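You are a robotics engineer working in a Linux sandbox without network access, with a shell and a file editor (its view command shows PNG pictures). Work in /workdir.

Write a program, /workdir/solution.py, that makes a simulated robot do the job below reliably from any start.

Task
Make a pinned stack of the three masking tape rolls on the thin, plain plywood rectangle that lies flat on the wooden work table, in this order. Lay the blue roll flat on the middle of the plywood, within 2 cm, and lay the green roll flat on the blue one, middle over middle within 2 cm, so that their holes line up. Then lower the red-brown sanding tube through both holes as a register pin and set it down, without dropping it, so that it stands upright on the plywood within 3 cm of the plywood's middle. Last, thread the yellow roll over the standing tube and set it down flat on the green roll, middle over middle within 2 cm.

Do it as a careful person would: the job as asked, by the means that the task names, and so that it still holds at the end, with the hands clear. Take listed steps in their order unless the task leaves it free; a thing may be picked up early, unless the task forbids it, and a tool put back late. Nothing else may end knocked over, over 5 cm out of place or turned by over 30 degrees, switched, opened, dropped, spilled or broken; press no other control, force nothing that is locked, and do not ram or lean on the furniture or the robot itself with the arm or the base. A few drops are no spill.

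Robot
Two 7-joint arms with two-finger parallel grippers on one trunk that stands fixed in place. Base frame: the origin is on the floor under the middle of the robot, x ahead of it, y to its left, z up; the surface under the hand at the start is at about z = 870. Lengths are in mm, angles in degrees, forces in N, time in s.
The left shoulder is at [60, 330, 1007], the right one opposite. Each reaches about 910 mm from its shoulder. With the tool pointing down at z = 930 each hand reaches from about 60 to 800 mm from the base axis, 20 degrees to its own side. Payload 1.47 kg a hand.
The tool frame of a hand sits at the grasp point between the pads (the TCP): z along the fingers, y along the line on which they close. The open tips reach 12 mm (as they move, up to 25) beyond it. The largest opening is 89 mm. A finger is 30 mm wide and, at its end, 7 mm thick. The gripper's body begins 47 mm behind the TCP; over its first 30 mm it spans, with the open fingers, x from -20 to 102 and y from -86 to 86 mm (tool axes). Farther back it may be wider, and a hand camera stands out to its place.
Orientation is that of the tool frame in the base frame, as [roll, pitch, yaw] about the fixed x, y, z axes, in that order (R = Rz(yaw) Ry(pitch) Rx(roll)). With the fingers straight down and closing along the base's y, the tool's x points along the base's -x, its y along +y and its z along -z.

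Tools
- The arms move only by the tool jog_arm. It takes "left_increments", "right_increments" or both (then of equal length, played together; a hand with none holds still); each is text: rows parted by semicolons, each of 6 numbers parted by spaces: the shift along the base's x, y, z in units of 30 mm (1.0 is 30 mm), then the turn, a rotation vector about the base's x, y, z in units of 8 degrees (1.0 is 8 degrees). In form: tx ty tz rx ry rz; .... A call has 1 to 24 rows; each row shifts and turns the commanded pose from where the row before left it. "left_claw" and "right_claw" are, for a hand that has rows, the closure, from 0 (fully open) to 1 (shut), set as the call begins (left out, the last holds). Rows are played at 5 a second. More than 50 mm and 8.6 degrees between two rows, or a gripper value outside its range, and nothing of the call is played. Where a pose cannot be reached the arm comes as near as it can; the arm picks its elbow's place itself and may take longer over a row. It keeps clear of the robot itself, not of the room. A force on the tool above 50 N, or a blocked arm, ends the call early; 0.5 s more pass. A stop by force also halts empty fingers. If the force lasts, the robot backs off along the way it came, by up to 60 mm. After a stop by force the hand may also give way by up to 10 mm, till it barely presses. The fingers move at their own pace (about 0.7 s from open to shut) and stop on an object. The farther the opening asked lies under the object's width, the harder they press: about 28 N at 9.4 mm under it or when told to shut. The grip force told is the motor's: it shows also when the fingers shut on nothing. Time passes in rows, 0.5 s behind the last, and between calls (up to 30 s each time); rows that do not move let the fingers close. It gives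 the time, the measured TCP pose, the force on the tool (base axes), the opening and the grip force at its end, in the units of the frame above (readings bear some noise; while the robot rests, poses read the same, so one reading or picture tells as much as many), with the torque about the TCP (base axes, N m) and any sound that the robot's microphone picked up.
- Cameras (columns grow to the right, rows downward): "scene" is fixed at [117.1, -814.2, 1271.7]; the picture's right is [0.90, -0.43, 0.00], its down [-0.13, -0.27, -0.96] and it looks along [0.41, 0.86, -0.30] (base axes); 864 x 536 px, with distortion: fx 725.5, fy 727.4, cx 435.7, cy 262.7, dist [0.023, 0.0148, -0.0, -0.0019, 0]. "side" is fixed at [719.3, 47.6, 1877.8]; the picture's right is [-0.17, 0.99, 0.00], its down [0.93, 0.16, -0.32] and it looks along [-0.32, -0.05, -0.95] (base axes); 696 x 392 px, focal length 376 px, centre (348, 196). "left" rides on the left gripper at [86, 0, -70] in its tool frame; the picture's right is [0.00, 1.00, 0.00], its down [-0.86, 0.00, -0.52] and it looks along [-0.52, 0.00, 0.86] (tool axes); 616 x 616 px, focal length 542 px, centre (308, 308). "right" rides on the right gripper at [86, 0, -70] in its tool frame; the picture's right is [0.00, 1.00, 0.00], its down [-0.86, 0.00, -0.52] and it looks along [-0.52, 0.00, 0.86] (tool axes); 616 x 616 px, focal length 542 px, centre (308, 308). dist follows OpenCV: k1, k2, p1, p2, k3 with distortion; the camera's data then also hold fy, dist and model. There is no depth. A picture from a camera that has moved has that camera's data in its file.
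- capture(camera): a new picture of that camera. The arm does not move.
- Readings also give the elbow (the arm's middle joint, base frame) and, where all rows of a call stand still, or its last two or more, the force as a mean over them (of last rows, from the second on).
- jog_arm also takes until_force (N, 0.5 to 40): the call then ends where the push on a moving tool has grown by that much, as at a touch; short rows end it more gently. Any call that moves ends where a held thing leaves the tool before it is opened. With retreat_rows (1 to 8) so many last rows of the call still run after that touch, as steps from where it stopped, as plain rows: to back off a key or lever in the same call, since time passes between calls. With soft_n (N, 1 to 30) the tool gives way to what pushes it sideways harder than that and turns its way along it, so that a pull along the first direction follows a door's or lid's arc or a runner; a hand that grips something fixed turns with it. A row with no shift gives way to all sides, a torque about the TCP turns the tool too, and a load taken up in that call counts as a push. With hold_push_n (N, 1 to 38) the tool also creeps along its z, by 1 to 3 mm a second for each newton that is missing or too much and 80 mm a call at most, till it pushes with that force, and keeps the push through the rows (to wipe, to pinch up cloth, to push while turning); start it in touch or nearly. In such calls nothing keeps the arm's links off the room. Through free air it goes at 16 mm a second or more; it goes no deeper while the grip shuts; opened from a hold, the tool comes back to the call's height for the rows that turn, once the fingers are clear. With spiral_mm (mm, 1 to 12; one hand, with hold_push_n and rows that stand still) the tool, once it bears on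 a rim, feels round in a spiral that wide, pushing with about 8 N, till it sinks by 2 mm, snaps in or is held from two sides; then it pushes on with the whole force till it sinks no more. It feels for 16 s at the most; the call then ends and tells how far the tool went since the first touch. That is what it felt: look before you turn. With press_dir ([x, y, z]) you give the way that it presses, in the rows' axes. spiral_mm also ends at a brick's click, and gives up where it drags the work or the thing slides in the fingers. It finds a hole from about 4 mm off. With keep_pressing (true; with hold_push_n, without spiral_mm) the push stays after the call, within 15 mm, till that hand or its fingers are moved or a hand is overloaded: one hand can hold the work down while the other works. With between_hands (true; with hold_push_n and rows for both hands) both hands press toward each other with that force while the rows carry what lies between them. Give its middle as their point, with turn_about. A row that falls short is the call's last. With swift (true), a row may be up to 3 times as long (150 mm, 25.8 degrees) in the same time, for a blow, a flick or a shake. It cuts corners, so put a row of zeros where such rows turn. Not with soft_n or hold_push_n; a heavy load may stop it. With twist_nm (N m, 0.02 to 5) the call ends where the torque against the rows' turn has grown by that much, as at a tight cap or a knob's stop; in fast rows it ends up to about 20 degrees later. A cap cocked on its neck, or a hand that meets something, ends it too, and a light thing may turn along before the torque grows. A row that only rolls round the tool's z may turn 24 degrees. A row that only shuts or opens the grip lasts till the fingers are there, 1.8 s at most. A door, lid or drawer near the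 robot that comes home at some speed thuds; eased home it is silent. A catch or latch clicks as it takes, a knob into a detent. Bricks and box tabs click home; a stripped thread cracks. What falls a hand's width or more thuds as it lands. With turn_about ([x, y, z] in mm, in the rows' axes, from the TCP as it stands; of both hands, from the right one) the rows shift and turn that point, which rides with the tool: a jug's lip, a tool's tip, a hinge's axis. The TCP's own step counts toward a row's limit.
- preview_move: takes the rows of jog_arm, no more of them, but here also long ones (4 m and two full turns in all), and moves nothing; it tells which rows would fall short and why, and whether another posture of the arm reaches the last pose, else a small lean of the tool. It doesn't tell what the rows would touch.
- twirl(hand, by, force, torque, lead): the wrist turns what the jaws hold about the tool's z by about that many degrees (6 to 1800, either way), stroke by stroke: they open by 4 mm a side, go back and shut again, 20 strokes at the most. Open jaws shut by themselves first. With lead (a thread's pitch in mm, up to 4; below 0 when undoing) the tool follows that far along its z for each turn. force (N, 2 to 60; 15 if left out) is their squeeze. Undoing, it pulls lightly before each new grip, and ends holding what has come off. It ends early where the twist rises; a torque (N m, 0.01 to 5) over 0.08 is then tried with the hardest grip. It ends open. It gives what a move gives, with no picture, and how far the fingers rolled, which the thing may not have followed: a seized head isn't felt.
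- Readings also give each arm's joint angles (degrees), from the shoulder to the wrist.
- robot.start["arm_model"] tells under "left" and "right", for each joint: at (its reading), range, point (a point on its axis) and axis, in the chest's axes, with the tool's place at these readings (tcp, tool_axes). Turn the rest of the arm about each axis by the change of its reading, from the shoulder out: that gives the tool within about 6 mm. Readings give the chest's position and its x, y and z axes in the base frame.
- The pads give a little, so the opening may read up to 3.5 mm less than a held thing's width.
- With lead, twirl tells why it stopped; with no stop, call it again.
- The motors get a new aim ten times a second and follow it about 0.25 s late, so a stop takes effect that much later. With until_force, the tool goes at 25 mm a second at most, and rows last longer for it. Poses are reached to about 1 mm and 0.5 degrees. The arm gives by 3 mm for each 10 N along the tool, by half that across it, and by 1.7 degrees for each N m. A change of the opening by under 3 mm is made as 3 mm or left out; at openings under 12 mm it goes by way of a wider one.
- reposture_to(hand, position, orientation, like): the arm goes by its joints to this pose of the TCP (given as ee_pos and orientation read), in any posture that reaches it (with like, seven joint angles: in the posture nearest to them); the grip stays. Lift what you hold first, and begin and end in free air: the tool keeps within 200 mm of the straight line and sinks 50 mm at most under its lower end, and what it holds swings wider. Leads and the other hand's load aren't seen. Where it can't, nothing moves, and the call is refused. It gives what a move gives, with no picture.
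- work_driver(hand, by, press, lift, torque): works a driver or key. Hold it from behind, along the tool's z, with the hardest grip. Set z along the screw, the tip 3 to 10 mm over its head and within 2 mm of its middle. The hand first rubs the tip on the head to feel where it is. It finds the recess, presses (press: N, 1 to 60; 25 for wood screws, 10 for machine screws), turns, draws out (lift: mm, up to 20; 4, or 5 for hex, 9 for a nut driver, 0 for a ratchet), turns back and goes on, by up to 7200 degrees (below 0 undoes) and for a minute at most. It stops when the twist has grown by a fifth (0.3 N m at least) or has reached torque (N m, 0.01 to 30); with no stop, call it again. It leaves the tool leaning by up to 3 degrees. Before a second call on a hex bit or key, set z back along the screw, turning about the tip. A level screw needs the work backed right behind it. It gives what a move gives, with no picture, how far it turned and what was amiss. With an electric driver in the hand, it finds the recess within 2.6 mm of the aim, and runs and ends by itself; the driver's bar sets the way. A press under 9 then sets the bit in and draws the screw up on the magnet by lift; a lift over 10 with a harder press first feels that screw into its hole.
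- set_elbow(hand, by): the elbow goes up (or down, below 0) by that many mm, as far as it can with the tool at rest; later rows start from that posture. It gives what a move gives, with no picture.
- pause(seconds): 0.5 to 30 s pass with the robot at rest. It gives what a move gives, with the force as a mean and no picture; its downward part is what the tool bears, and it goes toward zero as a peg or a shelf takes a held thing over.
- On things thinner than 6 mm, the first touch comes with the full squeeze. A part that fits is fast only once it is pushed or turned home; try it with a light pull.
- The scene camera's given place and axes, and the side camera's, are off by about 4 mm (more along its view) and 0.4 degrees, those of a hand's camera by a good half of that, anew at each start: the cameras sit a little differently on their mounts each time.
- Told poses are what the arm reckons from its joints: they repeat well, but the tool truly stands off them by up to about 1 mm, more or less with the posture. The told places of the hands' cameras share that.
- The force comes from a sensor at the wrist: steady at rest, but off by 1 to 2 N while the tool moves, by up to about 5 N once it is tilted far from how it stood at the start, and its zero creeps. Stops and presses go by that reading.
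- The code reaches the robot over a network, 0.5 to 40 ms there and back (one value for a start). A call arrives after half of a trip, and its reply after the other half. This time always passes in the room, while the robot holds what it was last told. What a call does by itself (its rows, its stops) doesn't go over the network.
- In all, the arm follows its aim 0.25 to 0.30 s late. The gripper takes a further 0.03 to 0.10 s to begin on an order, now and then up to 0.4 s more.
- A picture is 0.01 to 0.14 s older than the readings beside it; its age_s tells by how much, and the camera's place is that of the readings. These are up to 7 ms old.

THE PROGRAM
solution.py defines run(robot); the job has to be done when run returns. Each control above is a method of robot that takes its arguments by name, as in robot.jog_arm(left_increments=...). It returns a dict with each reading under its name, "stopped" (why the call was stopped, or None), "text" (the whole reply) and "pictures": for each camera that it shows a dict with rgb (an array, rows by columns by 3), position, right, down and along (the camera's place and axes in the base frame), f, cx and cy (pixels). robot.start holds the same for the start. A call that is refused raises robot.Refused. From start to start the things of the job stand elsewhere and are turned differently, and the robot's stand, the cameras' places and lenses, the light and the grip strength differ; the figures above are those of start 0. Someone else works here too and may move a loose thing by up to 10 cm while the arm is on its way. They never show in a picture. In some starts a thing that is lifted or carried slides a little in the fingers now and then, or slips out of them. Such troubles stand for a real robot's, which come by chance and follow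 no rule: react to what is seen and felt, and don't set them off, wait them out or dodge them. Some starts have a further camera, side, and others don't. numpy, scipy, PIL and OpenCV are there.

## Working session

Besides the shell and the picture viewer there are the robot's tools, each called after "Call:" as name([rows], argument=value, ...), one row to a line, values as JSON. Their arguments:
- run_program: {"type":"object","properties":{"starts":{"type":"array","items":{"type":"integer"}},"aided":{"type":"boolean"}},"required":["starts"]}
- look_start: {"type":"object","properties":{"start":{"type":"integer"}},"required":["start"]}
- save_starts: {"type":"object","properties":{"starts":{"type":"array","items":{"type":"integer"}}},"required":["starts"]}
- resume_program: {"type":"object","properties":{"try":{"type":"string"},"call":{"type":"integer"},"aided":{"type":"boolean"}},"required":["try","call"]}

Start 0 reads:
clock: 0.0
left_ee_pos: [348.3, 179.7, 1160.7]
left_orientation: [179.9, 0.0, -179.9]
left_wrist_force: [0.0, 0.0, 0.0]
left_wrist_torque: [0.0, 0.0, 0.0]
left_gripper_width: 88.8
left_grip_force: 0.0
left_joint angles: [74.0, -32.6, -29.8, 109.3, -15.8, 99.4, -134.3]
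left_elbow: [51.9, 452.1, 1278.1]
right_ee_pos: [357.7, -159.2, 1181.2]
right_orientation: [180.0, 0.0, 180.0]
right_wrist_force: [0.0, 0.0, 0.0]
right_wrist_torque: [0.0, 0.0, 0.0]
right_gripper_width: 88.8
right_grip_force: 0.1
right_joint angles: [66.2, -24.9, -25.2, 102.5, -10.5, 100.1, -138.7]
right_elbow: [48.1, -412.1, 1292.9]
chest position: [-0.1, -0.0, 1007.0]
chest axes: [[1.0, 0.0004, 0.0], [-0.0004, 1.0, 0.0], [0.0, 0.0, 1.0]]
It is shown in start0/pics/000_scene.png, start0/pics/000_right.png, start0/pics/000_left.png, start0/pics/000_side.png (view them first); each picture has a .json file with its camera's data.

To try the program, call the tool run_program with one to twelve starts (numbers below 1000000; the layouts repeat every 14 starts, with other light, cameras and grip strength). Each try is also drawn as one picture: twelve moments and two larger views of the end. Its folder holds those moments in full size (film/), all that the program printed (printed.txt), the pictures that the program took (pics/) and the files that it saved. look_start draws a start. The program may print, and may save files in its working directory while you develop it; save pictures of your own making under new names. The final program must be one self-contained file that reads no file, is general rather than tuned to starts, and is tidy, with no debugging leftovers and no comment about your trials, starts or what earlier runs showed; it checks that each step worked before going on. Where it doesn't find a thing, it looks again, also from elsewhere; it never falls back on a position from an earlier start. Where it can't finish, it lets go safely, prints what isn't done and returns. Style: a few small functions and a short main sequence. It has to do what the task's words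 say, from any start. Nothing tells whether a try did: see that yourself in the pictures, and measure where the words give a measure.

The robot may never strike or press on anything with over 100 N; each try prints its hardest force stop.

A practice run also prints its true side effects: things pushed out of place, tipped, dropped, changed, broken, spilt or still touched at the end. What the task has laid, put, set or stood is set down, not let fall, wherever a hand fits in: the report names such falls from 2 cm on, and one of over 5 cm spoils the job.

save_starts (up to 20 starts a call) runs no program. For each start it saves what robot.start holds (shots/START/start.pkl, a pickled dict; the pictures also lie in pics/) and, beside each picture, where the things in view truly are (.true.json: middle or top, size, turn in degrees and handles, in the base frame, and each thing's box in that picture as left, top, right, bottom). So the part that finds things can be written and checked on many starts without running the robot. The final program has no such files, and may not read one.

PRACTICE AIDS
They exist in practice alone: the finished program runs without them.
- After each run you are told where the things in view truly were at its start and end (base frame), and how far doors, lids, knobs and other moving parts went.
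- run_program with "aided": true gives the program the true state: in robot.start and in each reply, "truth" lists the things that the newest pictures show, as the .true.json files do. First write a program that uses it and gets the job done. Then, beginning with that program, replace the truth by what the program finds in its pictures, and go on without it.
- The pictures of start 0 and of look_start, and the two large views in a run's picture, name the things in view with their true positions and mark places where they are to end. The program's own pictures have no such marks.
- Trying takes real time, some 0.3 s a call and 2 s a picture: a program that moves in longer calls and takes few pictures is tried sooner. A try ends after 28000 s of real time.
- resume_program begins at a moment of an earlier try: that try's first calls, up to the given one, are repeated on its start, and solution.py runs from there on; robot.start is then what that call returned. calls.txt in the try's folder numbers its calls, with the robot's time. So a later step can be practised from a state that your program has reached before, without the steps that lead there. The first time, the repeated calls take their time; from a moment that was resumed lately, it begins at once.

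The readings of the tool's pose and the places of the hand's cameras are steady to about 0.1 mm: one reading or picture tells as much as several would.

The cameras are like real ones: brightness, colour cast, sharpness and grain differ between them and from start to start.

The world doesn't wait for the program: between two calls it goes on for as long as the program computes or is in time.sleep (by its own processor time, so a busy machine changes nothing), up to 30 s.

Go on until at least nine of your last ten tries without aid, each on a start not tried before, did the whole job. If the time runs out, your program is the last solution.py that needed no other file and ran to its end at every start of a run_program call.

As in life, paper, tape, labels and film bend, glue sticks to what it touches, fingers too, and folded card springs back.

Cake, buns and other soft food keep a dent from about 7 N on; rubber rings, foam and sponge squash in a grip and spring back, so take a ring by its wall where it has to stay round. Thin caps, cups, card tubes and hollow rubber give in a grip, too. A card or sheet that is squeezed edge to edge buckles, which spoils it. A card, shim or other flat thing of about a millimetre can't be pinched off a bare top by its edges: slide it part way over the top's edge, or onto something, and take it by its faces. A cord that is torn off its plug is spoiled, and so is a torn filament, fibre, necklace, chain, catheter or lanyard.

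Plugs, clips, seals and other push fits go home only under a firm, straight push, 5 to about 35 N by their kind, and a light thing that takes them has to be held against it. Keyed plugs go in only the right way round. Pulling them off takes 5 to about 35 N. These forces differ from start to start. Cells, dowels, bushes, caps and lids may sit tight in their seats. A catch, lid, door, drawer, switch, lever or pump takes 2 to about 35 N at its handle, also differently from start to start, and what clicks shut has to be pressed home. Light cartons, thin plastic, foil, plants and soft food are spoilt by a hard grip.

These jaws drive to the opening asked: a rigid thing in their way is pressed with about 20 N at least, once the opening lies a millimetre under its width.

```bash
cd /workdir; ls -laR . | head -50; for f in start0/pics/*.json; do echo $f; cat $f; echo; done; nproc; python3 -c "import cv2, scipy, numpy; print(cv2.__version__, scipy.__version__, numpy.__version__)"
```

```text
.:
total 16
drwxr-xr-x  4 agent agent 4096 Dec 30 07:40 .
drwxr-xr-x 22 root  root  4096 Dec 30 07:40 ..
drwxr-xr-x  2 agent agent 4096 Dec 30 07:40 pics
drwxr-xr-x  3 agent agent 4096 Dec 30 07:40 start0

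./pics:
total 8
drwxr-xr-x 2 agent agent 4096 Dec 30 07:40 .
drwxr-xr-x 4 agent agent 4096 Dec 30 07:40 ..

./start0:
total 12
drwxr-xr-x 3 agent agent 4096 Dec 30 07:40 .
drwxr-xr-x 4 agent agent 4096 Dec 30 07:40 ..
drwxr-xr-x 2 agent agent 4096 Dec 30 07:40 pics

./start0/pics:
total 1948
drwxr-xr-x 2 agent agent   4096 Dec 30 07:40 .
drwxr-xr-x 3 agent agent   4096 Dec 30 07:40 ..
-rw-r--r-- 1 agent agent    194 Jan  1  1970 000_left.json
-rw-r--r-- 1 agent agent 393321 Jan  1  1970 000_left.png
-rw-r--r-- 1 agent agent    195 Jan  1  1970 000_right.json
-rw-r--r-- 1 agent agent 422200 Jan  1  1970 000_right.png
-rw-r--r-- 1 agent agent    271 Jan  1  1970 000_scene.json
-rw-r--r-- 1 agent agent 761325 Jan  1  1970 000_scene.png
-rw-r--r-- 1 agent agent    192 Jan  1  1970 000_side.json
-rw-r--r-- 1 agent agent 381014 Jan  1  1970 000_side.png
start0/pics/000_left.json
{"position": [263.0, 178.8, 1231.0], "right": [-0.0001, 1.0, 0.0015], "down": [0.8559, -0.0007, 0.5172], "along": [0.5172, 0.0013, -0.8559], "f": 542.5, "cx": 308.0, "cy": 308.0, "age_s": 0.103}
start0/pics/000_right.json
{"position": [271.8, -158.6, 1252.3], "right": [0.0006, 1.0, 0.0001], "down": [0.8561, -0.0005, 0.5169], "along": [0.5169, -0.0002, -0.8561], "f": 542.5, "cx": 308.0, "cy": 308.0, "age_s": 0.116}
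start0/pics/000_scene.json
{"position": [117.1, -814.2, 1271.7], "right": [0.9046, -0.4262, 0.0], "down": [-0.1258, -0.267, -0.9554], "along": [0.4072, 0.8643, -0.2952], "f": 725.5, "cx": 435.7, "cy": 262.7, "fy": 727.4, "dist": [0.023, 0.0148, -0.0, -0.0019, 0], "model": "radial", "age_s": 0.102}
start0/pics/000_side.json
{"position": [719.3, 47.6, 1877.8], "right": [-0.1669, 0.986, 0.0], "down": [0.9329, 0.158, -0.3237], "along": [-0.3192, -0.054, -0.9462], "f": 375.8, "cx": 348.0, "cy": 196.0, "age_s": 0.108}
2
4.12.0 1.16.1 2.3.5
```

View /workdir/start0/pics/000_scene.png

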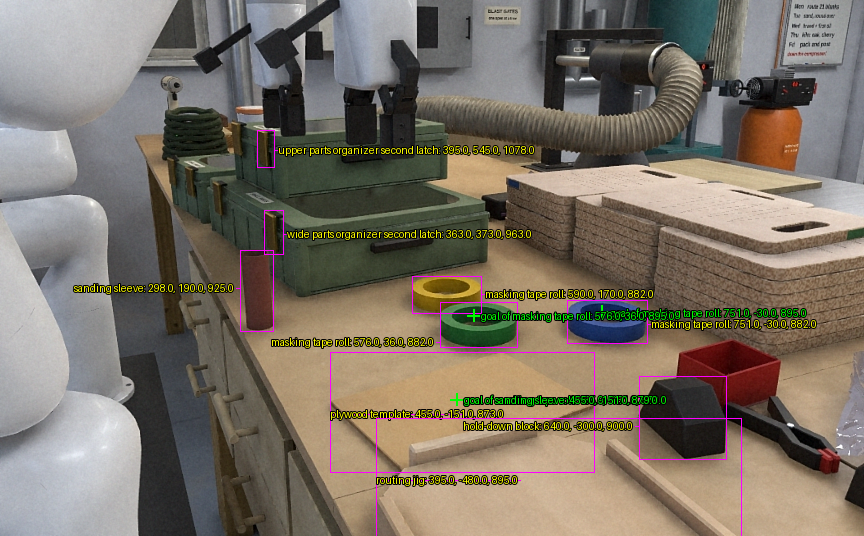

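View /workdir/start0/pics/000_right.png

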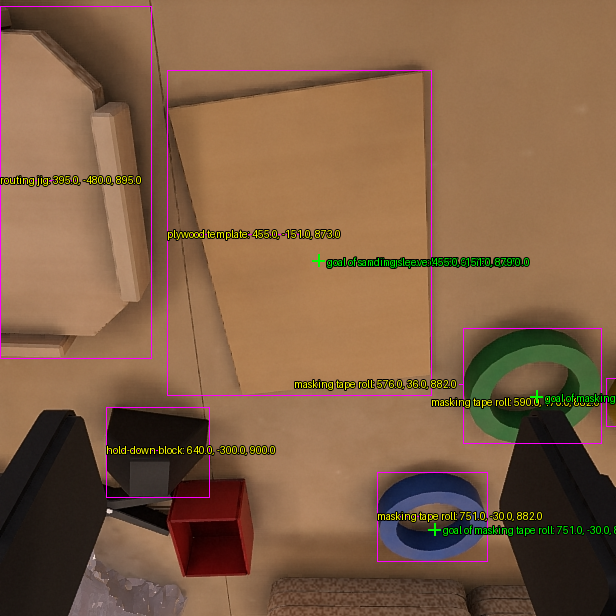

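View /workdir/start0/pics/000_left.png

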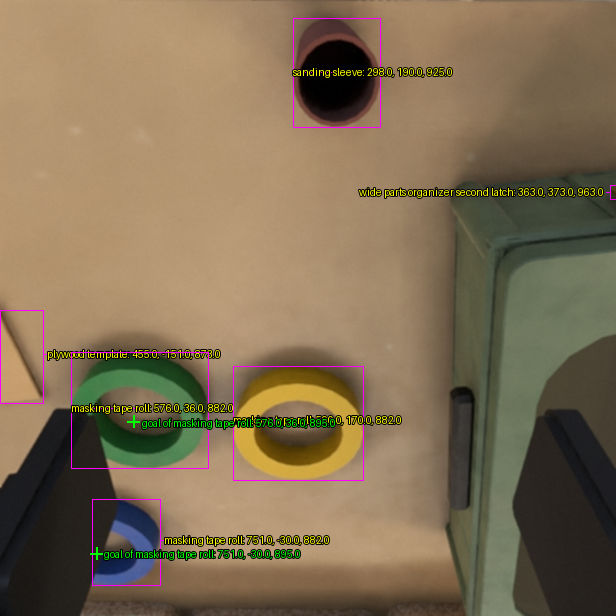

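View /workdir/start0/pics/000_side.png

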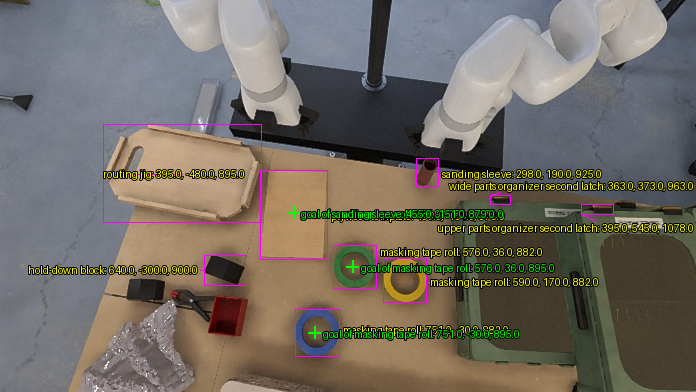

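Call:
save_starts(starts=[0,1,2,3,4,5,6,7,8,9,10,11,12,13,14,15,16,17,18,19])

```text
shots/0: start.pkl, pics/000_scene.true.json, pics/000_right.true.json, pics/000_left.true.json, pics/000_side.true.json
shots/1: start.pkl, pics/000_scene.true.json, pics/000_right.true.json, pics/000_left.true.json, pics/000_side.true.json
shots/2: start.pkl, pics/000_scene.true.json, pics/000_right.true.json, pics/000_left.true.json, pics/000_side.true.json
shots/3: start.pkl, pics/000_scene.true.json, pics/000_right.true.json, pics/000_left.true.json, pics/000_side.true.json
shots/4: start.pkl, pics/000_scene.true.json, pics/000_right.true.json, pics/000_left.true.json, pics/000_side.true.json
shots/5: start.pkl, pics/000_scene.true.json, pics/000_right.true.json, pics/000_left.true.json, pics/000_side.true.json
shots/6: start.pkl, pics/000_scene.true.json, pics/000_right.true.json, pics/000_left.true.json, pics/000_side.true.json
shots/7: start.pkl, pics/000_scene.true.json, pics/000_right.true.json, pics/000_left.true.json, pics/000_side.true.json
shots/8: start.pkl, pics/000_scene.true.json, pics/000_right.true.json, pics/000_left.true.json, pics/000_side.true.json
shots/9: start.pkl, pics/000_scene.true.json, pics/000_right.true.json, pics/000_left.true.json, pics/000_side.true.json
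shots/10: start.pkl, pics/000_scene.true.json, pics/000_right.true.json, pics/000_left.true.json, pics/000_side.true.json
shots/11: start.pkl, pics/000_scene.true.json, pics/000_right.true.json, pics/000_left.true.json, pics/000_side.true.json
shots/12: start.pkl, pics/000_scene.true.json, pics/000_right.true.json, pics/000_left.true.json, pics/000_side.true.json
shots/13: start.pkl, pics/000_scene.true.json, pics/000_right.true.json, pics/000_left.true.json, pics/000_side.true.json
shots/14: start.pkl, pics/000_scene.true.json, pics/000_right.true.json, pics/000_left.true.json, pics/000_side.true.json
shots/15: start.pkl, pics/000_scene.true.json, pics/000_right.true.json, pics/000_left.true.json, pics/000_side.true.json
shots/16: start.pkl, pics/000_scene.true.json, pics/000_right.true.json, pics/000_left.true.json, pics/000_side.true.json
shots/17: start.pkl, pics/000_scene.true.json, pics/000_right.true.json, pics/000_left.true.json, pics/000_side.true.json
shots/18: start.pkl, pics/000_scene.true.json, pics/000_right.true.json, pics/000_left.true.json, pics/000_side.true.json
shots/19: start.pkl, pics/000_scene.true.json, pics/000_right.true.json, pics/000_left.true.json, pics/000_side.true.json
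```

```bash
cd /workdir; ls -R shots/0; cat shots/0/pics/000_scene.true.json; echo; python3 -c "
import pickle
s=pickle.load(open('shots/0/start.pkl','rb'))
for k,v in s.items():
    if k=='pictures':
        for c,p in v.items(): print(c,{a:(b.shape if a=='rgb' else b) for a,b in p.items()})
    else: print(k,':',v)
"
```

```text
shots/0:
pics
start.pkl

shots/0/pics:
000_left.json
000_left.png
000_left.true.json
000_right.json
000_right.png
000_right.true.json
000_scene.json
000_scene.png
000_scene.true.json
000_side.json
000_side.png
000_side.true.json
{"time_s": 0.0, "things": [{"name": "masking tape roll", "centre": [751.0, -30.0, 882.0], "size": [110.0, 110.0, 24.0], "yaw": -88.0, "tilt": 0, "foot_top_z": [870.0, 894.0], "box": [567, 300, 647, 343]}, {"name": "plywood template", "centre": [455.0, -151.0, 873.0], "size": [250.0, 170.0, 6.0], "yaw": 8.0, "tilt": 0, "foot_top_z": [870.0, 876.0], "box": [330, 352, 594, 472]}, {"name": "masking tape roll", "centre": [576.0, 36.0, 882.0], "size": [110.0, 110.0, 24.0], "yaw": 81.0, "tilt": 0, "foot_top_z": [870.0, 894.0], "box": [440, 302, 517, 347]}, {"name": "sanding sleeve", "centre": [298.0, 190.0, 925.0], "size": [37.0, 37.0, 110.0], "yaw": 87.0, "tilt": 0, "foot_top_z": [870.0, 980.0], "box": [240, 250, 273, 331]}, {"name": "masking tape roll", "centre": [590.0, 170.0, 882.0], "size": [110.0, 110.0, 24.0], "yaw": 90.0, "tilt": 0, "foot_top_z": [870.0, 894.0], "box": [412, 276, 481, 313]}, {"name": "wide parts organizer second latch", "centre": [363.0, 373.0, 963.0], "handles": [[360.0, 373.0, 985.0]], "moves": "turns", "axis": [0.12, -0.99, 0.0], "pivot": [374.0, 374.0, 927.0], "now": 0.0, "shut_open": [0.0, 55.0], "box": [264, 210, 283, 254]}, {"name": "upper parts organizer second latch", "centre": [395.0, 545.0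, 1078.0], "handles": [[392.0, 544.0, 1100.0]], "moves": "turns", "axis": [0.14, -0.99, 0.0], "pivot": [406.0, 546.0, 1042.0], "now": 0.0, "shut_open": [0.0, 55.0], "box": [257, 130, 274, 167]}, {"name": "hold-down block", "centre": [640.0, -300.0, 900.0], "size": [90.0, 50.0, 60.0], "yaw": -100.0, "tilt": 0, "foot_top_z": [870.0, 930.0], "box": [639, 376, 726, 459]}, {"name": "routing jig", "centre": [395.0, -480.0, 895.0], "size": [408.0, 234.0, 50.0], "yaw": 88.0, "tilt": 0, "foot_top_z": [870.0, 920.0], "box": [376, 418, 741, 540]}]}
stopped : None
text : clock: 0.0
left_ee_pos: [348.3, 179.7, 1160.7]
left_orientation: [179.9, 0.0, -179.9]
left_wrist_force: [0.0, 0.0, 0.0]
left_wrist_torque: [0.0, 0.0, 0.0]
left_gripper_width: 88.8
left_grip_force: 0.0
left_joint angles: [74.0, -32.6, -29.8, 109.3, -15.8, 99.4, -134.3]
left_elbow: [51.9, 452.1, 1278.1]
right_ee_pos: [357.7, -159.2, 1181.2]
right_orientation: [180.0, 0.0, 180.0]
right_wrist_force: [0.0, 0.0, 0.0]
right_wrist_torque: [0.0, 0.0, 0.0]
right_gripper_width: 88.8
right_grip_force: 0.1
right_joint angles: [66.2, -24.9, -25.2, 102.5, -10.5, 100.1, -138.7]
right_elbow: [48.1, -412.1, 1292.9]
chest position: [-0.1, -0.0, 1007.0]
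chest axes: [[1.0, 0.0004, 0.0], [-0.0004, 1.0, 0.0], [0.0, 0.0, 1.0]]
clock : 0.0
left_ee_pos : [348.3, 179.7, 1160.7]
left_orientation : [179.9, 0.0, -179.9]
left_wrist_force : [0.0, 0.0, 0.0]
left_wrist_torque : [0.0, 0.0, 0.0]
left_gripper_width : 88.8
left_grip_force : 0.0
left_joint angles : [74.0, -32.6, -29.8, 109.3, -15.8, 99.4, -134.3]
left_elbow : [51.9, 452.1, 1278.1]
right_ee_pos : [357.7, -159.2, 1181.2]
right_orientation : [180.0, 0.0, 180.0]
right_wrist_force : [0.0, 0.0, 0.0]
right_wrist_torque : [0.0, 0.0, 0.0]
right_gripper_width : 88.8
right_grip_force : 0.1
right_joint angles : [66.2, -24.9, -25.2, 102.5, -10.5, 100.1, -138.7]
right_elbow : [48.1, -412.1, 1292.9]
chest position : [-0.1, -0.0, 1007.0]
chest axes : [[1.0, 0.0004, 0.0], [-0.0004, 1.0, 0.0], [0.0, 0.0, 1.0]]
scene {'position': array([ 117.1, -814.2, 1271.7]), 'right': array([ 0.9046, -0.4262,  0.    ]), 'down': array([-0.1258, -0.267 , -0.9554]), 'along': array([ 0.4072,  0.8643, -0.2952]), 'f': 725.5, 'cx': 435.7, 'cy': 262.7, 'fy': 727.4, 'dist': array([ 0.023 ,  0.0148, -0.    , -0.0019,  0.    ]), 'model': 'radial', 'age_s': 0.102, 'rgb': (536, 864, 3)}
right {'position': array([ 271.8, -158.6, 1252.3]), 'right': array([6.e-04, 1.e+00, 1.e-04]), 'down': array([ 8.561e-01, -5.000e-04,  5.169e-01]), 'along': array([ 5.169e-01, -2.000e-04, -8.561e-01]), 'f': 542.5, 'cx': 308.0, 'cy': 308.0, 'age_s': 0.116, 'rgb': (616, 616, 3)}
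left {'position': array([ 263. ,  178.8, 1231. ]), 'right': array([-1.0e-04,  1.0e+00,  1.5e-03]), 'down': array([ 8.559e-01, -7.000e-04,  5.172e-01]), 'along': array([ 0.5172,  0.0013, -0.8559]), 'f': 542.5, 'cx': 308.0, 'cy': 308.0, 'age_s': 0.103, 'rgb': (616, 616, 3)}
side {'position': array([ 719.3,   47.6, 1877.8]), 'right': array([-0.1669,  0.986 ,  0.    ]), 'down': array([ 0.9329,  0.158 , -0.3237]), 'along': array([-0.3192, -0.054 , -0.9462]), 'f': 375.8, 'cx': 348.0, 'cy': 196.0, 'age_s': 0.108, 'rgb': (392, 696, 3)}
arm_model : {'left': {'at': [74.01, -32.56, -29.8, 109.33, -15.79, 99.35, -134.33], 'range': [[-175.0, 175.0], [-116.0, 118.0], [-175.0, 175.0], [-3.0, 181.0], [-175.0, 175.0], [-95.0, 178.0], [-175.0, 175.0]], 'point': [[60.0, 330.0, 0.0], [60.0, 330.0, 0.0], [16.6, 481.6, 246.9], [52.2, 451.9, 271.5], [295.1, 233.5, 400.5], [295.1, 233.5, 400.5], [348.3, 179.3, 303.4]], 'axis': [[0.0, 0.0, -1.0], [0.9613, 0.2755, 0.0], [0.1482, -0.5174, -0.8428], [0.7189, 0.6417, -0.2674], [-0.69, 0.7056, -0.1617], [0.7148, 0.6993, 0.0012], [-0.0003, -0.0014, 1.0]], 'slides': [False, False, False, False, False, False, False], 'tcp': [348.3, 179.5, 153.6], 'tool_axes': [[-1.0, -0.0007, -0.0003], [-0.0007, 1.0, 0.0014], [0.0003, 0.0014, -1.0]]}, 'right': {'at': [66.19, -24.9, -25.16, 102.51, -10.47, 100.11, -138.74], 'range': [[-175.0, 175.0], [-116.0, 118.0], [-175.0, 175.0], [-3.0, 181.0], [-175.0, 175.0], [-95.0, 178.0], [-175.0, 175.0]], 'point': [[60.0, -330.0, 0.0], [60.0, -330.0, 0.0], [10.2, -442.9, 265.8], [48.0, -412.4, 285.8], [300.7, -209.5, 421.0], [300.7, -209.5, 421.0], [357.8, -159.4, 324.0]], 'axis': [[0.0, 0.0, 1.0], [-0.9149, 0.4037, 0.0], [-0.17, -0.3852, 0.907], [-0.6725, 0.7181, 0.179], [0.74, 0.6492, 0.1756], [-0.6595, 0.7517, 0.0001], [-0.0001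, 0.0001, -1.0]], 'slides': [False, False, False, False, False, False, False], 'tcp': [357.8, -159.4, 174.2], 'tool_axes': [[-1.0, 0.0, 0.0001], [0.0, 1.0, 0.0001], [-0.0001, 0.0001, -1.0]]}}
```

```bash
cd /workdir; cat > lst.py <<'E'
import pickle,json,glob,sys
for i in map(int,sys.argv[1:]):
    s=pickle.load(open(f'shots/{i}/start.pkl','rb'))
    th={}
    for f in glob.glob(f'shots/{i}/pics/*.true.json'):
        for t in json.load(open(f))['things']:
            th[(t['name'],tuple(t['centre']))]=t
    print('==',i,list(s['pictures']),s['left_ee_pos'],s['right_ee_pos'],s['left_orientation'],s['right_orientation'],s['chest position'], s['pictures']['scene']['position'],s['pictures']['left']['f'],s['pictures']['left']['rgb'].shape)
    for k,t in sorted(th.items()):
        if 'latch' in k[0] and i>0: continue
        print('   ',t['name'],t['centre'],t.get('size'),t.get('yaw'),t.get('tilt'),t.get('foot_top_z'))
E
python3 lst.py $(seq 0 19)
```

```text
== 0 ['scene', 'right', 'left', 'side'] [348.3, 179.7, 1160.7] [357.7, -159.2, 1181.2] [179.9, 0.0, -179.9] [180.0, 0.0, 180.0] [-0.1, -0.0, 1007.0] [ 117.1 -814.2 1271.7] 542.5 (616, 616, 3)
    hold-down block [640.0, -300.0, 900.0] [90.0, 50.0, 60.0] -100.0 0 [870.0, 930.0]
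    masking tape roll [576.0, 36.0, 882.0] [110.0, 110.0, 24.0] 81.0 0 [870.0, 894.0]
    masking tape roll [590.0, 170.0, 882.0] [110.0, 110.0, 24.0] 90.0 0 [870.0, 894.0]
    masking tape roll [751.0, -30.0, 882.0] [110.0, 110.0, 24.0] -88.0 0 [870.0, 894.0]
    plywood template [455.0, -151.0, 873.0] [250.0, 170.0, 6.0] 8.0 0 [870.0, 876.0]
    routing jig [395.0, -480.0, 895.0] [408.0, 234.0, 50.0] 88.0 0 [870.0, 920.0]
    sanding sleeve [298.0, 190.0, 925.0] [37.0, 37.0, 110.0] 87.0 0 [870.0, 980.0]
    upper parts organizer second latch [395.0, 545.0, 1078.0] None None None None
    wide parts organizer second latch [363.0, 373.0, 963.0] None None None None
== 1 ['scene', 'right', 'left', 'side'] [371.9, 122.3, 1131.1] [352.8, -170.1, 1186.1] [179.9, -0.1, -179.9] [179.9, 0.0, -180.0] [-0.1, 0.0, 1007.0] [1146.3 -339.9 1367.4] 542.5 (616, 616, 3)
    hold-down block [640.0, -350.0, 900.0] [90.0, 50.0, 60.0] -100.0 0 [870.0, 930.0]
    masking tape roll [539.0, 136.0, 882.0] [110.0, 110.0, 24.0] 178.0 0 [870.0, 894.0]
    masking tape roll [659.0, -171.0, 882.0] [110.0, 110.0, 24.0] -155.0 0 [870.0, 894.0]
    masking tape roll [674.0, -14.0, 882.0] [110.0, 110.0, 24.0] 175.0 0 [870.0, 894.0]
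    plywood template [358.0, -93.0, 873.0] [250.0, 170.0, 6.0] -108.0 0 [870.0, 876.0]
    sanding sleeve [392.0, 167.0, 925.0] [37.0, 37.0, 110.0] 165.0 0 [870.0, 980.0]
    wide parts organizer lid [535.0, 500.0, 976.0] None None None None
== 2 ['scene', 'right', 'left', 'side'] [369.5, 129.6, 1102.4] [350.5, -173.3, 1137.5] [180.0, 0.0, 180.0] [180.0, 0.0, -179.9] [-0.1, -0.0, 1007.1] [1095.1  432.4 1245.7] 542.5 (616, 616, 3)
    hold-down block [640.0, -300.0, 900.0] [90.0, 50.0, 60.0] -100.0 0 [870.0, 930.0]
    masking tape roll [618.0, -168.0, 882.0] [110.0, 110.0, 24.0] -75.0 0 [870.0, 894.0]
    masking tape roll [670.0, 158.0, 882.0] [110.0, 110.0, 24.0] 13.0 0 [870.0, 894.0]
    masking tape roll [702.0, -15.0, 882.0] [110.0, 110.0, 24.0] 93.0 0 [870.0, 894.0]
    plywood template [364.0, -76.0, 873.0] [250.0, 170.0, 6.0] -91.0 0 [870.0, 876.0]
    routing jig [395.0, -480.0, 895.0] [408.0, 234.0, 50.0] 88.0 0 [870.0, 920.0]
    sanding sleeve [602.0, 49.0, 925.0] [37.0, 37.0, 110.0] -128.0 0 [870.0, 980.0]
== 3 ['scene', 'right', 'left', 'side'] [391.1, 247.6, 1100.4] [470.7, -643.0, 1154.0] [179.9, 0.0, -180.0] [180.0, 0.0, 180.0] [0.0, -0.1, 1007.1] [1158.8 -854.4 1404.4] 542.5 (616, 616, 3)
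    hold-down block [725.0, -490.0, 900.0] [90.0, 50.0, 60.0] 100.0 0 [870.0, 930.0]
    masking tape roll [574.0, 47.0, 882.0] [110.0, 110.0, 24.0] 86.0 0 [870.0, 894.0]
    masking tape roll [779.0, 141.0, 882.0] [110.0, 110.0, 24.0] 129.0 0 [870.0, 894.0]
    masking tape roll [781.0, -129.0, 882.0] [110.0, 110.0, 24.0] 60.0 0 [870.0, 894.0]
    plywood template [389.0, -58.0, 873.0] [250.0, 170.0, 6.0] 79.0 0 [870.0, 876.0]
    routing jig [395.0, -480.0, 895.0] [408.0, 234.0, 50.0] 88.0 0 [870.0, 920.0]
    sanding sleeve [288.0, 372.0, 925.0] [37.0, 37.0, 110.0] 96.0 0 [870.0, 980.0]
    upper parts organizer [576.0, 637.0, 1033.0] [256.0, 370.0, 97.0] -82.0 0 [985.0, 1082.0]
    upper parts organizer lid [575.0, 645.0, 1091.0] None None None None
    wide parts organizer [536.0, 542.0, 918.0] [516.0, 370.0, 97.0] -83.0 0 [870.0, 967.0]
    wide parts organizer lid [535.0, 550.0, 976.0] None None None None
    work table middle upper drawer [438.0, 190.0, 713.0] None None None None
== 4 ['scene', 'right', 'left', 'side'] [369.0, 130.7, 1160.2] [336.2, -199.9, 1151.4] [180.0, 0.0, -180.0] [-179.9, 0.0, -179.9] [-0.0, 0.1, 1007.0] [ 881.3  671.8 1219.3] 542.5 (616, 616, 3)
    masking tape roll [617.0, -181.0, 882.0] [110.0, 110.0, 24.0] -7.0 0 [870.0, 894.0]
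    masking tape roll [660.0, -26.0, 882.0] [110.0, 110.0, 24.0] 88.0 0 [870.0, 894.0]
    masking tape roll [807.0, 63.0, 882.0] [110.0, 110.0, 24.0] -119.0 0 [870.0, 894.0]
    plywood template [403.0, -146.0, 873.0] [250.0, 170.0, 6.0] 74.0 0 [870.0, 876.0]
    routing jig [445.0, -530.0, 895.0] [408.0, 234.0, 50.0] 88.0 0 [870.0, 920.0]
    sanding sleeve [529.0, 125.0, 925.0] [37.0, 37.0, 110.0] -149.0 0 [870.0, 980.0]
== 5 ['scene', 'right', 'left', 'side'] [356.9, 161.2, 1094.8] [433.7, -329.9, 1095.8] [-180.0, 0.0, 180.0] [-180.0, 0.0, 180.0] [0.1, -0.1, 1006.9] [1087.2 -500.1 1344.8] 542.5 (616, 616, 3)
    hold-down block [590.0, -300.0, 900.0] [90.0, 50.0, 60.0] -100.0 0 [870.0, 930.0]
    hold-down block [675.0, -490.0, 900.0] [90.0, 50.0, 60.0] 100.0 0 [870.0, 930.0]
    masking tape roll [561.0, -124.0, 882.0] [110.0, 110.0, 24.0] 173.0 0 [870.0, 894.0]
    masking tape roll [561.0, 7.0, 882.0] [110.0, 110.0, 24.0] 93.0 0 [870.0, 894.0]
    masking tape roll [710.0, 169.0, 882.0] [110.0, 110.0, 24.0] 144.0 0 [870.0, 894.0]
    parts tub [700.0, -255.0, 895.0] [70.0, 90.0, 50.0] 93.0 0 [870.0, 920.0]
    plywood template [315.0, -8.0, 873.0] [250.0, 170.0, 6.0] 89.0 0 [870.0, 876.0]
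    routing jig [345.0, -480.0, 895.0] [408.0, 234.0, 50.0] 88.0 0 [870.0, 920.0]
    sanding sleeve [486.0, 211.0, 925.0] [37.0, 37.0, 110.0] -64.0 0 [870.0, 980.0]
    spring clamp [680.0, -359.0, 879.0] [66.0, 122.0, 18.0] 170.0 0 [870.0, 888.0]
    wide parts organizer [488.0, 541.0, 918.0] [516.0, 370.0, 97.0] -83.0 0 [870.0, 967.0]
    wide parts organizer lid [487.0, 549.0, 976.0] None None None None
    work table left upper drawer [388.0, -269.0, 713.0] None None None None
    work table middle upper drawer [388.0, 190.0, 713.0] None None None None
== 6 ['scene', 'right', 'left', 'side'] [365.7, 140.0, 1162.9] [360.2, -152.5, 1161.4] [180.0, 0.0, -179.9] [180.0, 0.0, -179.9] [0.1, -0.0, 1006.9] [ 800.6 -652.6 1343.2] 542.5 (616, 616, 3)
    hold-down block [640.0, -300.0, 900.0] [90.0, 50.0, 60.0] -100.0 0 [870.0, 930.0]
    masking tape roll [645.0, -127.0, 882.0] [110.0, 110.0, 24.0] 4.0 0 [870.0, 894.0]
    masking tape roll [661.0, 10.0, 882.0] [110.0, 110.0, 24.0] -96.0 0 [870.0, 894.0]
    masking tape roll [668.0, 164.0, 882.0] [110.0, 110.0, 24.0] 56.0 0 [870.0, 894.0]
    plywood template [381.0, -136.0, 873.0] [250.0, 170.0, 6.0] 16.0 0 [870.0, 876.0]
    routing jig [395.0, -480.0, 895.0] [408.0, 234.0, 50.0] 88.0 0 [870.0, 920.0]
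    sanding sleeve [551.0, 61.0, 925.0] [37.0, 37.0, 110.0] 100.0 0 [870.0, 980.0]
== 7 ['scene', 'right', 'left', 'side'] [364.7, 284.4, 1131.1] [434.0, -329.9, 1096.3] [180.0, -0.1, -180.0] [180.0, 0.0, 180.0] [-0.1, -0.1, 1006.9] [1061.9 -502.8 1308.6] 542.5 (616, 616, 3)
    hold-down block [590.0, -250.0, 900.0] [90.0, 50.0, 60.0] -100.0 0 [870.0, 930.0]
    hold-down block [675.0, -440.0, 900.0] [90.0, 50.0, 60.0] 100.0 0 [870.0, 930.0]
    masking tape roll [524.0, 84.0, 882.0] [110.0, 110.0, 24.0] -94.0 0 [870.0, 894.0]
    masking tape roll [694.0, 153.0, 882.0] [110.0, 110.0, 24.0] 134.0 0 [870.0, 894.0]
    masking tape roll [697.0, -56.0, 882.0] [110.0, 110.0, 24.0] 37.0 0 [870.0, 894.0]
    parts tub [700.0, -205.0, 895.0] [70.0, 90.0, 50.0] 93.0 0 [870.0, 920.0]
    plywood template [309.0, 47.0, 873.0] [250.0, 170.0, 6.0] 110.0 0 [870.0, 876.0]
    routing jig [345.0, -430.0, 895.0] [408.0, 234.0, 50.0] 88.0 0 [870.0, 920.0]
    sanding sleeve [480.0, 272.0, 925.0] [37.0, 37.0, 110.0] -145.0 0 [870.0, 980.0]
    spring clamp [680.0, -309.0, 879.0] [66.0, 122.0, 18.0] 170.0 0 [870.0, 888.0]
    upper parts organizer lid [525.0, 695.0, 1091.0] None None None None
    wide parts organizer [486.0, 592.0, 918.0] [516.0, 370.0, 97.0] -83.0 0 [870.0, 967.0]
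    wide parts organizer lid [485.0, 600.0, 976.0] None None None None
== 8 ['scene', 'right', 'left', 'side'] [348.1, 179.1, 1123.1] [380.7, -91.2, 1163.2] [-180.0, 0.0, -180.0] [180.0, 0.1, -180.0] [-0.0, 0.1, 1007.0] [ 693.5 -732.7 1318.1] 542.5 (616, 616, 3)
    masking tape roll [620.0, 14.0, 882.0] [110.0, 110.0, 24.0] -179.0 0 [870.0, 894.0]
    masking tape roll [655.0, -153.0, 882.0] [110.0, 110.0, 24.0] -118.0 0 [870.0, 894.0]
    masking tape roll [688.0, 175.0, 882.0] [110.0, 110.0, 24.0] 121.0 0 [870.0, 894.0]
    plywood template [449.0, 60.0, 873.0] [250.0, 170.0, 6.0] -84.0 0 [870.0, 876.0]
    sanding sleeve [554.0, 228.0, 925.0] [37.0, 37.0, 110.0] -89.0 0 [870.0, 980.0]
    work table middle upper drawer [488.0, 190.0, 713.0] None None None None
== 9 ['scene', 'right', 'left', 'side'] [360.1, 153.4, 1183.5] [397.0, -237.6, 1108.9] [179.9, 0.1, -179.9] [-180.0, 0.1, -179.9] [0.1, 0.0, 1007.1] [ 797.6 -858.9 1178.1] 542.5 (616, 616, 3)
    hold-down block [640.0, -400.0, 900.0] [90.0, 50.0, 60.0] -100.0 0 [870.0, 930.0]
    masking tape roll [555.0, 77.0, 882.0] [110.0, 110.0, 24.0] 9.0 0 [870.0, 894.0]
    masking tape roll [706.0, -2.0, 882.0] [110.0, 110.0, 24.0] -74.0 0 [870.0, 894.0]
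    masking tape roll [751.0, -173.0, 882.0] [110.0, 110.0, 24.0] 139.0 0 [870.0, 894.0]
    parts tub [750.0, -355.0, 895.0] [70.0, 90.0, 50.0] 93.0 0 [870.0, 920.0]
    plywood template [374.0, -137.0, 873.0] [250.0, 170.0, 6.0] -90.0 0 [870.0, 876.0]
    routing jig [395.0, -580.0, 895.0] [408.0, 234.0, 50.0] 88.0 0 [870.0, 920.0]
    sanding sleeve [440.0, 117.0, 925.0] [37.0, 37.0, 110.0] 109.0 0 [870.0, 980.0]
    wide parts organizer [536.0, 442.0, 918.0] [516.0, 370.0, 97.0] -83.0 0 [870.0, 967.0]
    wide parts organizer lid [535.0, 450.0, 976.0] None None None None
== 10 ['scene', 'right', 'left', 'side'] [345.8, 184.0, 1187.1] [456.2, -661.5, 1072.9] [-180.0, 0.0, 180.0] [-179.7, 0.0, 179.9] [0.0, -0.1, 1007.0] [  987.8 -1035.9  1226.1] 542.5 (616, 616, 3)
    hold-down block [775.0, -490.0, 900.0] [90.0, 50.0, 60.0] 100.0 0 [870.0, 930.0]
    masking tape roll [622.0, -2.0, 882.0] [110.0, 110.0, 24.0] -94.0 0 [870.0, 894.0]
    masking tape roll [667.0, 166.0, 882.0] [110.0, 110.0, 24.0] 38.0 0 [870.0, 894.0]
    masking tape roll [803.0, -73.0, 882.0] [110.0, 110.0, 24.0] 68.0 0 [870.0, 894.0]
    plywood template [428.0, -38.0, 873.0] [250.0, 170.0, 6.0] 110.0 0 [870.0, 876.0]
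    routing jig [445.0, -480.0, 895.0] [408.0, 234.0, 50.0] 88.0 0 [870.0, 920.0]
    sanding sleeve [375.0, 162.0, 925.0] [37.0, 37.0, 110.0] -50.0 0 [870.0, 980.0]
== 11 ['scene', 'right', 'left', 'side'] [320.1, 225.4, 1167.9] [394.6, -549.8, 1107.0] [-180.0, 0.0, -180.0] [180.0, 0.0, 180.0] [-0.2, -0.1, 1007.0] [1160.3  328.2 1310. ] 542.5 (616, 616, 3)
    hold-down block [640.0, -250.0, 900.0] [90.0, 50.0, 60.0] -100.0 0 [870.0, 930.0]
    hold-down block [725.0, -440.0, 900.0] [90.0, 50.0, 60.0] 100.0 0 [870.0, 930.0]
    masking tape roll [605.0, 235.0, 882.0] [110.0, 110.0, 24.0] -178.0 0 [870.0, 894.0]
    masking tape roll [620.0, 75.0, 882.0] [110.0, 110.0, 24.0] -38.0 0 [870.0, 894.0]
    masking tape roll [650.0, -88.0, 882.0] [110.0, 110.0, 24.0] 103.0 0 [870.0, 894.0]
    plywood template [365.0, 42.0, 873.0] [250.0, 170.0, 6.0] 89.0 0 [870.0, 876.0]
    routing jig [395.0, -430.0, 895.0] [408.0, 234.0, 50.0] 88.0 0 [870.0, 920.0]
    sanding sleeve [404.0, 205.0, 925.0] [37.0, 37.0, 110.0] -107.0 0 [870.0, 980.0]
== 12 ['scene', 'right', 'left', 'side'] [362.9, 146.6, 1143.8] [352.9, -170.1, 1147.3] [180.0, 0.0, -180.0] [179.9, 0.0, 180.0] [0.2, -0.0, 1007.2] [1209.2 -235.1 1364.8] 542.5 (616, 616, 3)
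    hold-down block [640.0, -300.0, 900.0] [90.0, 50.0, 60.0] -100.0 0 [870.0, 930.0]
    masking tape roll [560.0, -138.0, 882.0] [110.0, 110.0, 24.0] 149.0 0 [870.0, 894.0]
    masking tape roll [703.0, 175.0, 882.0] [110.0, 110.0, 24.0] -95.0 0 [870.0, 894.0]
    masking tape roll [771.0, 32.0, 882.0] [110.0, 110.0, 24.0] 170.0 0 [870.0, 894.0]
    plywood template [347.0, -80.0, 873.0] [250.0, 170.0, 6.0] -84.0 0 [870.0, 876.0]
    routing jig [395.0, -480.0, 895.0] [408.0, 234.0, 50.0] 88.0 0 [870.0, 920.0]
    sanding sleeve [379.0, 178.0, 925.0] [37.0, 37.0, 110.0] -70.0 0 [870.0, 980.0]
== 13 ['scene', 'right', 'left', 'side'] [340.5, 193.8, 1121.1] [377.8, -103.0, 1145.9] [180.0, 0.0, -180.0] [-180.0, 0.0, 180.0] [0.0, 0.1, 1006.9] [ 536.5 -768.2 1257.9] 542.5 (616, 616, 3)
    hold-down block [690.0, -300.0, 900.0] [90.0, 50.0, 60.0] -100.0 0 [870.0, 930.0]
    masking tape roll [573.0, 60.0, 882.0] [110.0, 110.0, 24.0] -85.0 0 [870.0, 894.0]
    masking tape roll [714.0, -32.0, 882.0] [110.0, 110.0, 24.0] 4.0 0 [870.0, 894.0]
    masking tape roll [797.0, 166.0, 882.0] [110.0, 110.0, 24.0] 131.0 0 [870.0, 894.0]
    plywood template [415.0, -17.0, 873.0] [250.0, 170.0, 6.0] -90.0 0 [870.0, 876.0]
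    sanding sleeve [395.0, 194.0, 925.0] [37.0, 37.0, 110.0] 110.0 0 [870.0, 980.0]
    work table middle upper drawer [488.0, 190.0, 713.0] None None None None
== 14 ['scene', 'right', 'left', 'side'] [339.8, 193.6, 1151.3] [372.3, -121.6, 1124.6] [-179.9, 0.0, 180.0] [-180.0, 0.0, 180.0] [0.0, -0.2, 1007.0] [  71.3 -809.1 1217. ] 542.5 (616, 616, 3)
    hold-down block [640.0, -300.0, 900.0] [90.0, 50.0, 60.0] -100.0 0 [870.0, 930.0]
    masking tape roll [576.0, 36.0, 882.0] [110.0, 110.0, 24.0] 81.0 0 [870.0, 894.0]
    masking tape roll [590.0, 170.0, 882.0] [110.0, 110.0, 24.0] 90.0 0 [870.0, 894.0]
    masking tape roll [751.0, -30.0, 882.0] [110.0, 110.0, 24.0] -88.0 0 [870.0, 894.0]
    plywood template [455.0, -151.0, 873.0] [250.0, 170.0, 6.0] 8.0 0 [870.0, 876.0]
    routing jig [395.0, -480.0, 895.0] [408.0, 234.0, 50.0] 88.0 0 [870.0, 920.0]
    sanding sleeve [298.0, 190.0, 925.0] [37.0, 37.0, 110.0] 87.0 0 [870.0, 980.0]
    wide parts organizer lid [535.0, 550.0, 976.0] None None None None
    work table left upper drawer [438.0, -269.0, 713.0] None None None None
    work table middle upper drawer [438.0, 190.0, 713.0] None None None None
== 15 ['scene', 'right', 'left', 'side'] [415.6, 204.0, 1099.6] [365.8, -139.2, 1177.4] [-179.9, -0.1, -179.9] [-180.0, 0.0, -179.9] [0.2, -0.0, 1007.0] [ 980.5 -618.2 1297.4] 542.5 (616, 616, 3)
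    hold-down block [640.0, -350.0, 900.0] [90.0, 50.0, 60.0] -100.0 0 [870.0, 930.0]
    masking tape roll [539.0, 136.0, 882.0] [110.0, 110.0, 24.0] 178.0 0 [870.0, 894.0]
    masking tape roll [659.0, -171.0, 882.0] [110.0, 110.0, 24.0] -155.0 0 [870.0, 894.0]
    masking tape roll [674.0, -14.0, 882.0] [110.0, 110.0, 24.0] 175.0 0 [870.0, 894.0]
    plywood template [358.0, -93.0, 873.0] [250.0, 170.0, 6.0] -108.0 0 [870.0, 876.0]
    sanding sleeve [392.0, 167.0, 925.0] [37.0, 37.0, 110.0] 165.0 0 [870.0, 980.0]
    upper parts organizer [576.0, 587.0, 1033.0] [256.0, 370.0, 97.0] -82.0 0 [985.0, 1082.0]
    upper parts organizer lid [575.0, 595.0, 1091.0] None None None None
    wide parts organizer [536.0, 492.0, 918.0] [516.0, 370.0, 97.0] -83.0 0 [870.0, 967.0]
    wide parts organizer lid [535.0, 500.0, 976.0] None None None None
    work table middle upper drawer [438.0, 140.0, 713.0] None None None None
== 16 ['scene', 'right', 'left', 'side'] [371.6, 124.8, 1101.6] [355.8, -163.6, 1168.0] [180.0, 0.0, -179.9] [-180.0, 0.0, 180.0] [-0.2, -0.0, 1006.9] [ 757.2  692.4 1318.5] 542.5 (616, 616, 3)
    hold-down block [640.0, -300.0, 900.0] [90.0, 50.0, 60.0] -100.0 0 [870.0, 930.0]
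    masking tape roll [618.0, -168.0, 882.0] [110.0, 110.0, 24.0] -75.0 0 [870.0, 894.0]
    masking tape roll [670.0, 158.0, 882.0] [110.0, 110.0, 24.0] 13.0 0 [870.0, 894.0]
    masking tape roll [702.0, -15.0, 882.0] [110.0, 110.0, 24.0] 93.0 0 [870.0, 894.0]
    plywood template [364.0, -76.0, 873.0] [250.0, 170.0, 6.0] -91.0 0 [870.0, 876.0]
    routing jig [395.0, -480.0, 895.0] [408.0, 234.0, 50.0] 88.0 0 [870.0, 920.0]
    sanding sleeve [602.0, 49.0, 925.0] [37.0, 37.0, 110.0] -128.0 0 [870.0, 980.0]
== 17 ['scene', 'right', 'left', 'side'] [352.9, 170.4, 1189.1] [470.3, -643.3, 1154.0] [180.0, 0.0, 180.0] [-180.0, 0.0, -180.0] [-0.0, -0.0, 1007.1] [ 819.5  801.7 1454.1] 542.5 (616, 616, 3)
    hold-down block [725.0, -490.0, 900.0] [90.0, 50.0, 60.0] 100.0 0 [870.0, 930.0]
    masking tape roll [574.0, 47.0, 882.0] [110.0, 110.0, 24.0] 86.0 0 [870.0, 894.0]
    masking tape roll [779.0, 141.0, 882.0] [110.0, 110.0, 24.0] 129.0 0 [870.0, 894.0]
    masking tape roll [781.0, -129.0, 882.0] [110.0, 110.0, 24.0] 60.0 0 [870.0, 894.0]
    plywood template [389.0, -58.0, 873.0] [250.0, 170.0, 6.0] 79.0 0 [870.0, 876.0]
    routing jig [395.0, -480.0, 895.0] [408.0, 234.0, 50.0] 88.0 0 [870.0, 920.0]
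    sanding sleeve [288.0, 372.0, 925.0] [37.0, 37.0, 110.0] 96.0 0 [870.0, 980.0]
== 18 ['scene', 'right', 'left', 'side'] [382.8, 81.5, 1173.8] [347.5, -180.6, 1135.1] [180.0, 0.0, -180.0] [-180.0, 0.1, -180.0] [0.0, 0.1, 1006.9] [1211.  -439.4 1349.9] 542.5 (616, 616, 3)
    masking tape roll [617.0, -181.0, 882.0] [110.0, 110.0, 24.0] -7.0 0 [870.0, 894.0]
    masking tape roll [660.0, -26.0, 882.0] [110.0, 110.0, 24.0] 88.0 0 [870.0, 894.0]
    masking tape roll [807.0, 63.0, 882.0] [110.0, 110.0, 24.0] -119.0 0 [870.0, 894.0]
    plywood template [403.0, -146.0, 873.0] [250.0, 170.0, 6.0] 74.0 0 [870.0, 876.0]
    routing jig [445.0, -530.0, 895.0] [408.0, 234.0, 50.0] 88.0 0 [870.0, 920.0]
    sanding sleeve [529.0, 125.0, 925.0] [37.0, 37.0, 110.0] -149.0 0 [870.0, 980.0]
== 19 ['scene', 'right', 'left', 'side'] [339.1, 196.2, 1110.9] [434.3, -330.5, 1110.8] [180.0, -0.1, -179.9] [180.0, 0.0, 180.0] [0.0, 0.1, 1007.0] [ -76.5 -729.2 1159.2] 542.5 (616, 616, 3)
    hold-down block [590.0, -300.0, 900.0] [90.0, 50.0, 60.0] -100.0 0 [870.0, 930.0]
    hold-down block [675.0, -490.0, 900.0] [90.0, 50.0, 60.0] 100.0 0 [870.0, 930.0]
    masking tape roll [561.0, -124.0, 882.0] [110.0, 110.0, 24.0] 173.0 0 [870.0, 894.0]
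    masking tape roll [561.0, 7.0, 882.0] [110.0, 110.0, 24.0] 93.0 0 [870.0, 894.0]
    masking tape roll [710.0, 169.0, 882.0] [110.0, 110.0, 24.0] 144.0 0 [870.0, 894.0]
    parts tub [700.0, -255.0, 895.0] [70.0, 90.0, 50.0] 93.0 0 [870.0, 920.0]
    plywood template [315.0, -8.0, 873.0] [250.0, 170.0, 6.0] 89.0 0 [870.0, 876.0]
    routing jig [345.0, -480.0, 895.0] [408.0, 234.0, 50.0] 88.0 0 [870.0, 920.0]
    sanding sleeve [486.0, 211.0, 925.0] [37.0, 37.0, 110.0] -64.0 0 [870.0, 980.0]
    spring clamp [680.0, -359.0, 879.0] [66.0, 122.0, 18.0] 170.0 0 [870.0, 888.0]
    wide parts organizer [486.0, 542.0, 918.0] [516.0, 370.0, 97.0] -83.0 0 [870.0, 967.0]
    wide parts organizer lid [485.0, 550.0, 976.0] None None None None
    work table left upper drawer [388.0, -269.0, 713.0] None None None None
```

```bash
cd /workdir; mkdir -p dev; cat > dev/mont.py <<'E'
import pickle,sys,numpy as np,cv2
def mont(ims,cols,w):
    t=[]
    for name,im in ims:
        im=cv2.resize(im,(w,int(w*ims[0][1].shape[0]/ims[0][1].shape[1])),interpolation=cv2.INTER_AREA).copy()
        cv2.putText(im,str(name),(5,20),0,0.7,(255,255,0),2); t.append(im)
    while len(t)%cols: t.append(np.zeros_like(t[0]))
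    return np.vstack([np.hstack(t[i:i+cols]) for i in range(0,len(t),cols)])
if __name__=='__main__':
    cam=sys.argv[1]; ids=list(map(int,sys.argv[4:]))
    ims=[(i,pickle.load(open(f'shots/{i}/start.pkl','rb'))['pictures'][cam]['rgb']) for i in ids]
    cv2.imwrite(f'dev/m_{cam}.png',mont(ims,int(sys.argv[2]),int(sys.argv[3]))[:,:,::-1])
E
python3 dev/mont.py scene 3 600 $(seq 0 14); python3 dev/mont.py right 5 380 $(seq 0 19);python3 dev/mont.py left 5 380 $(seq 0 19)
```

```text
(no output)
```

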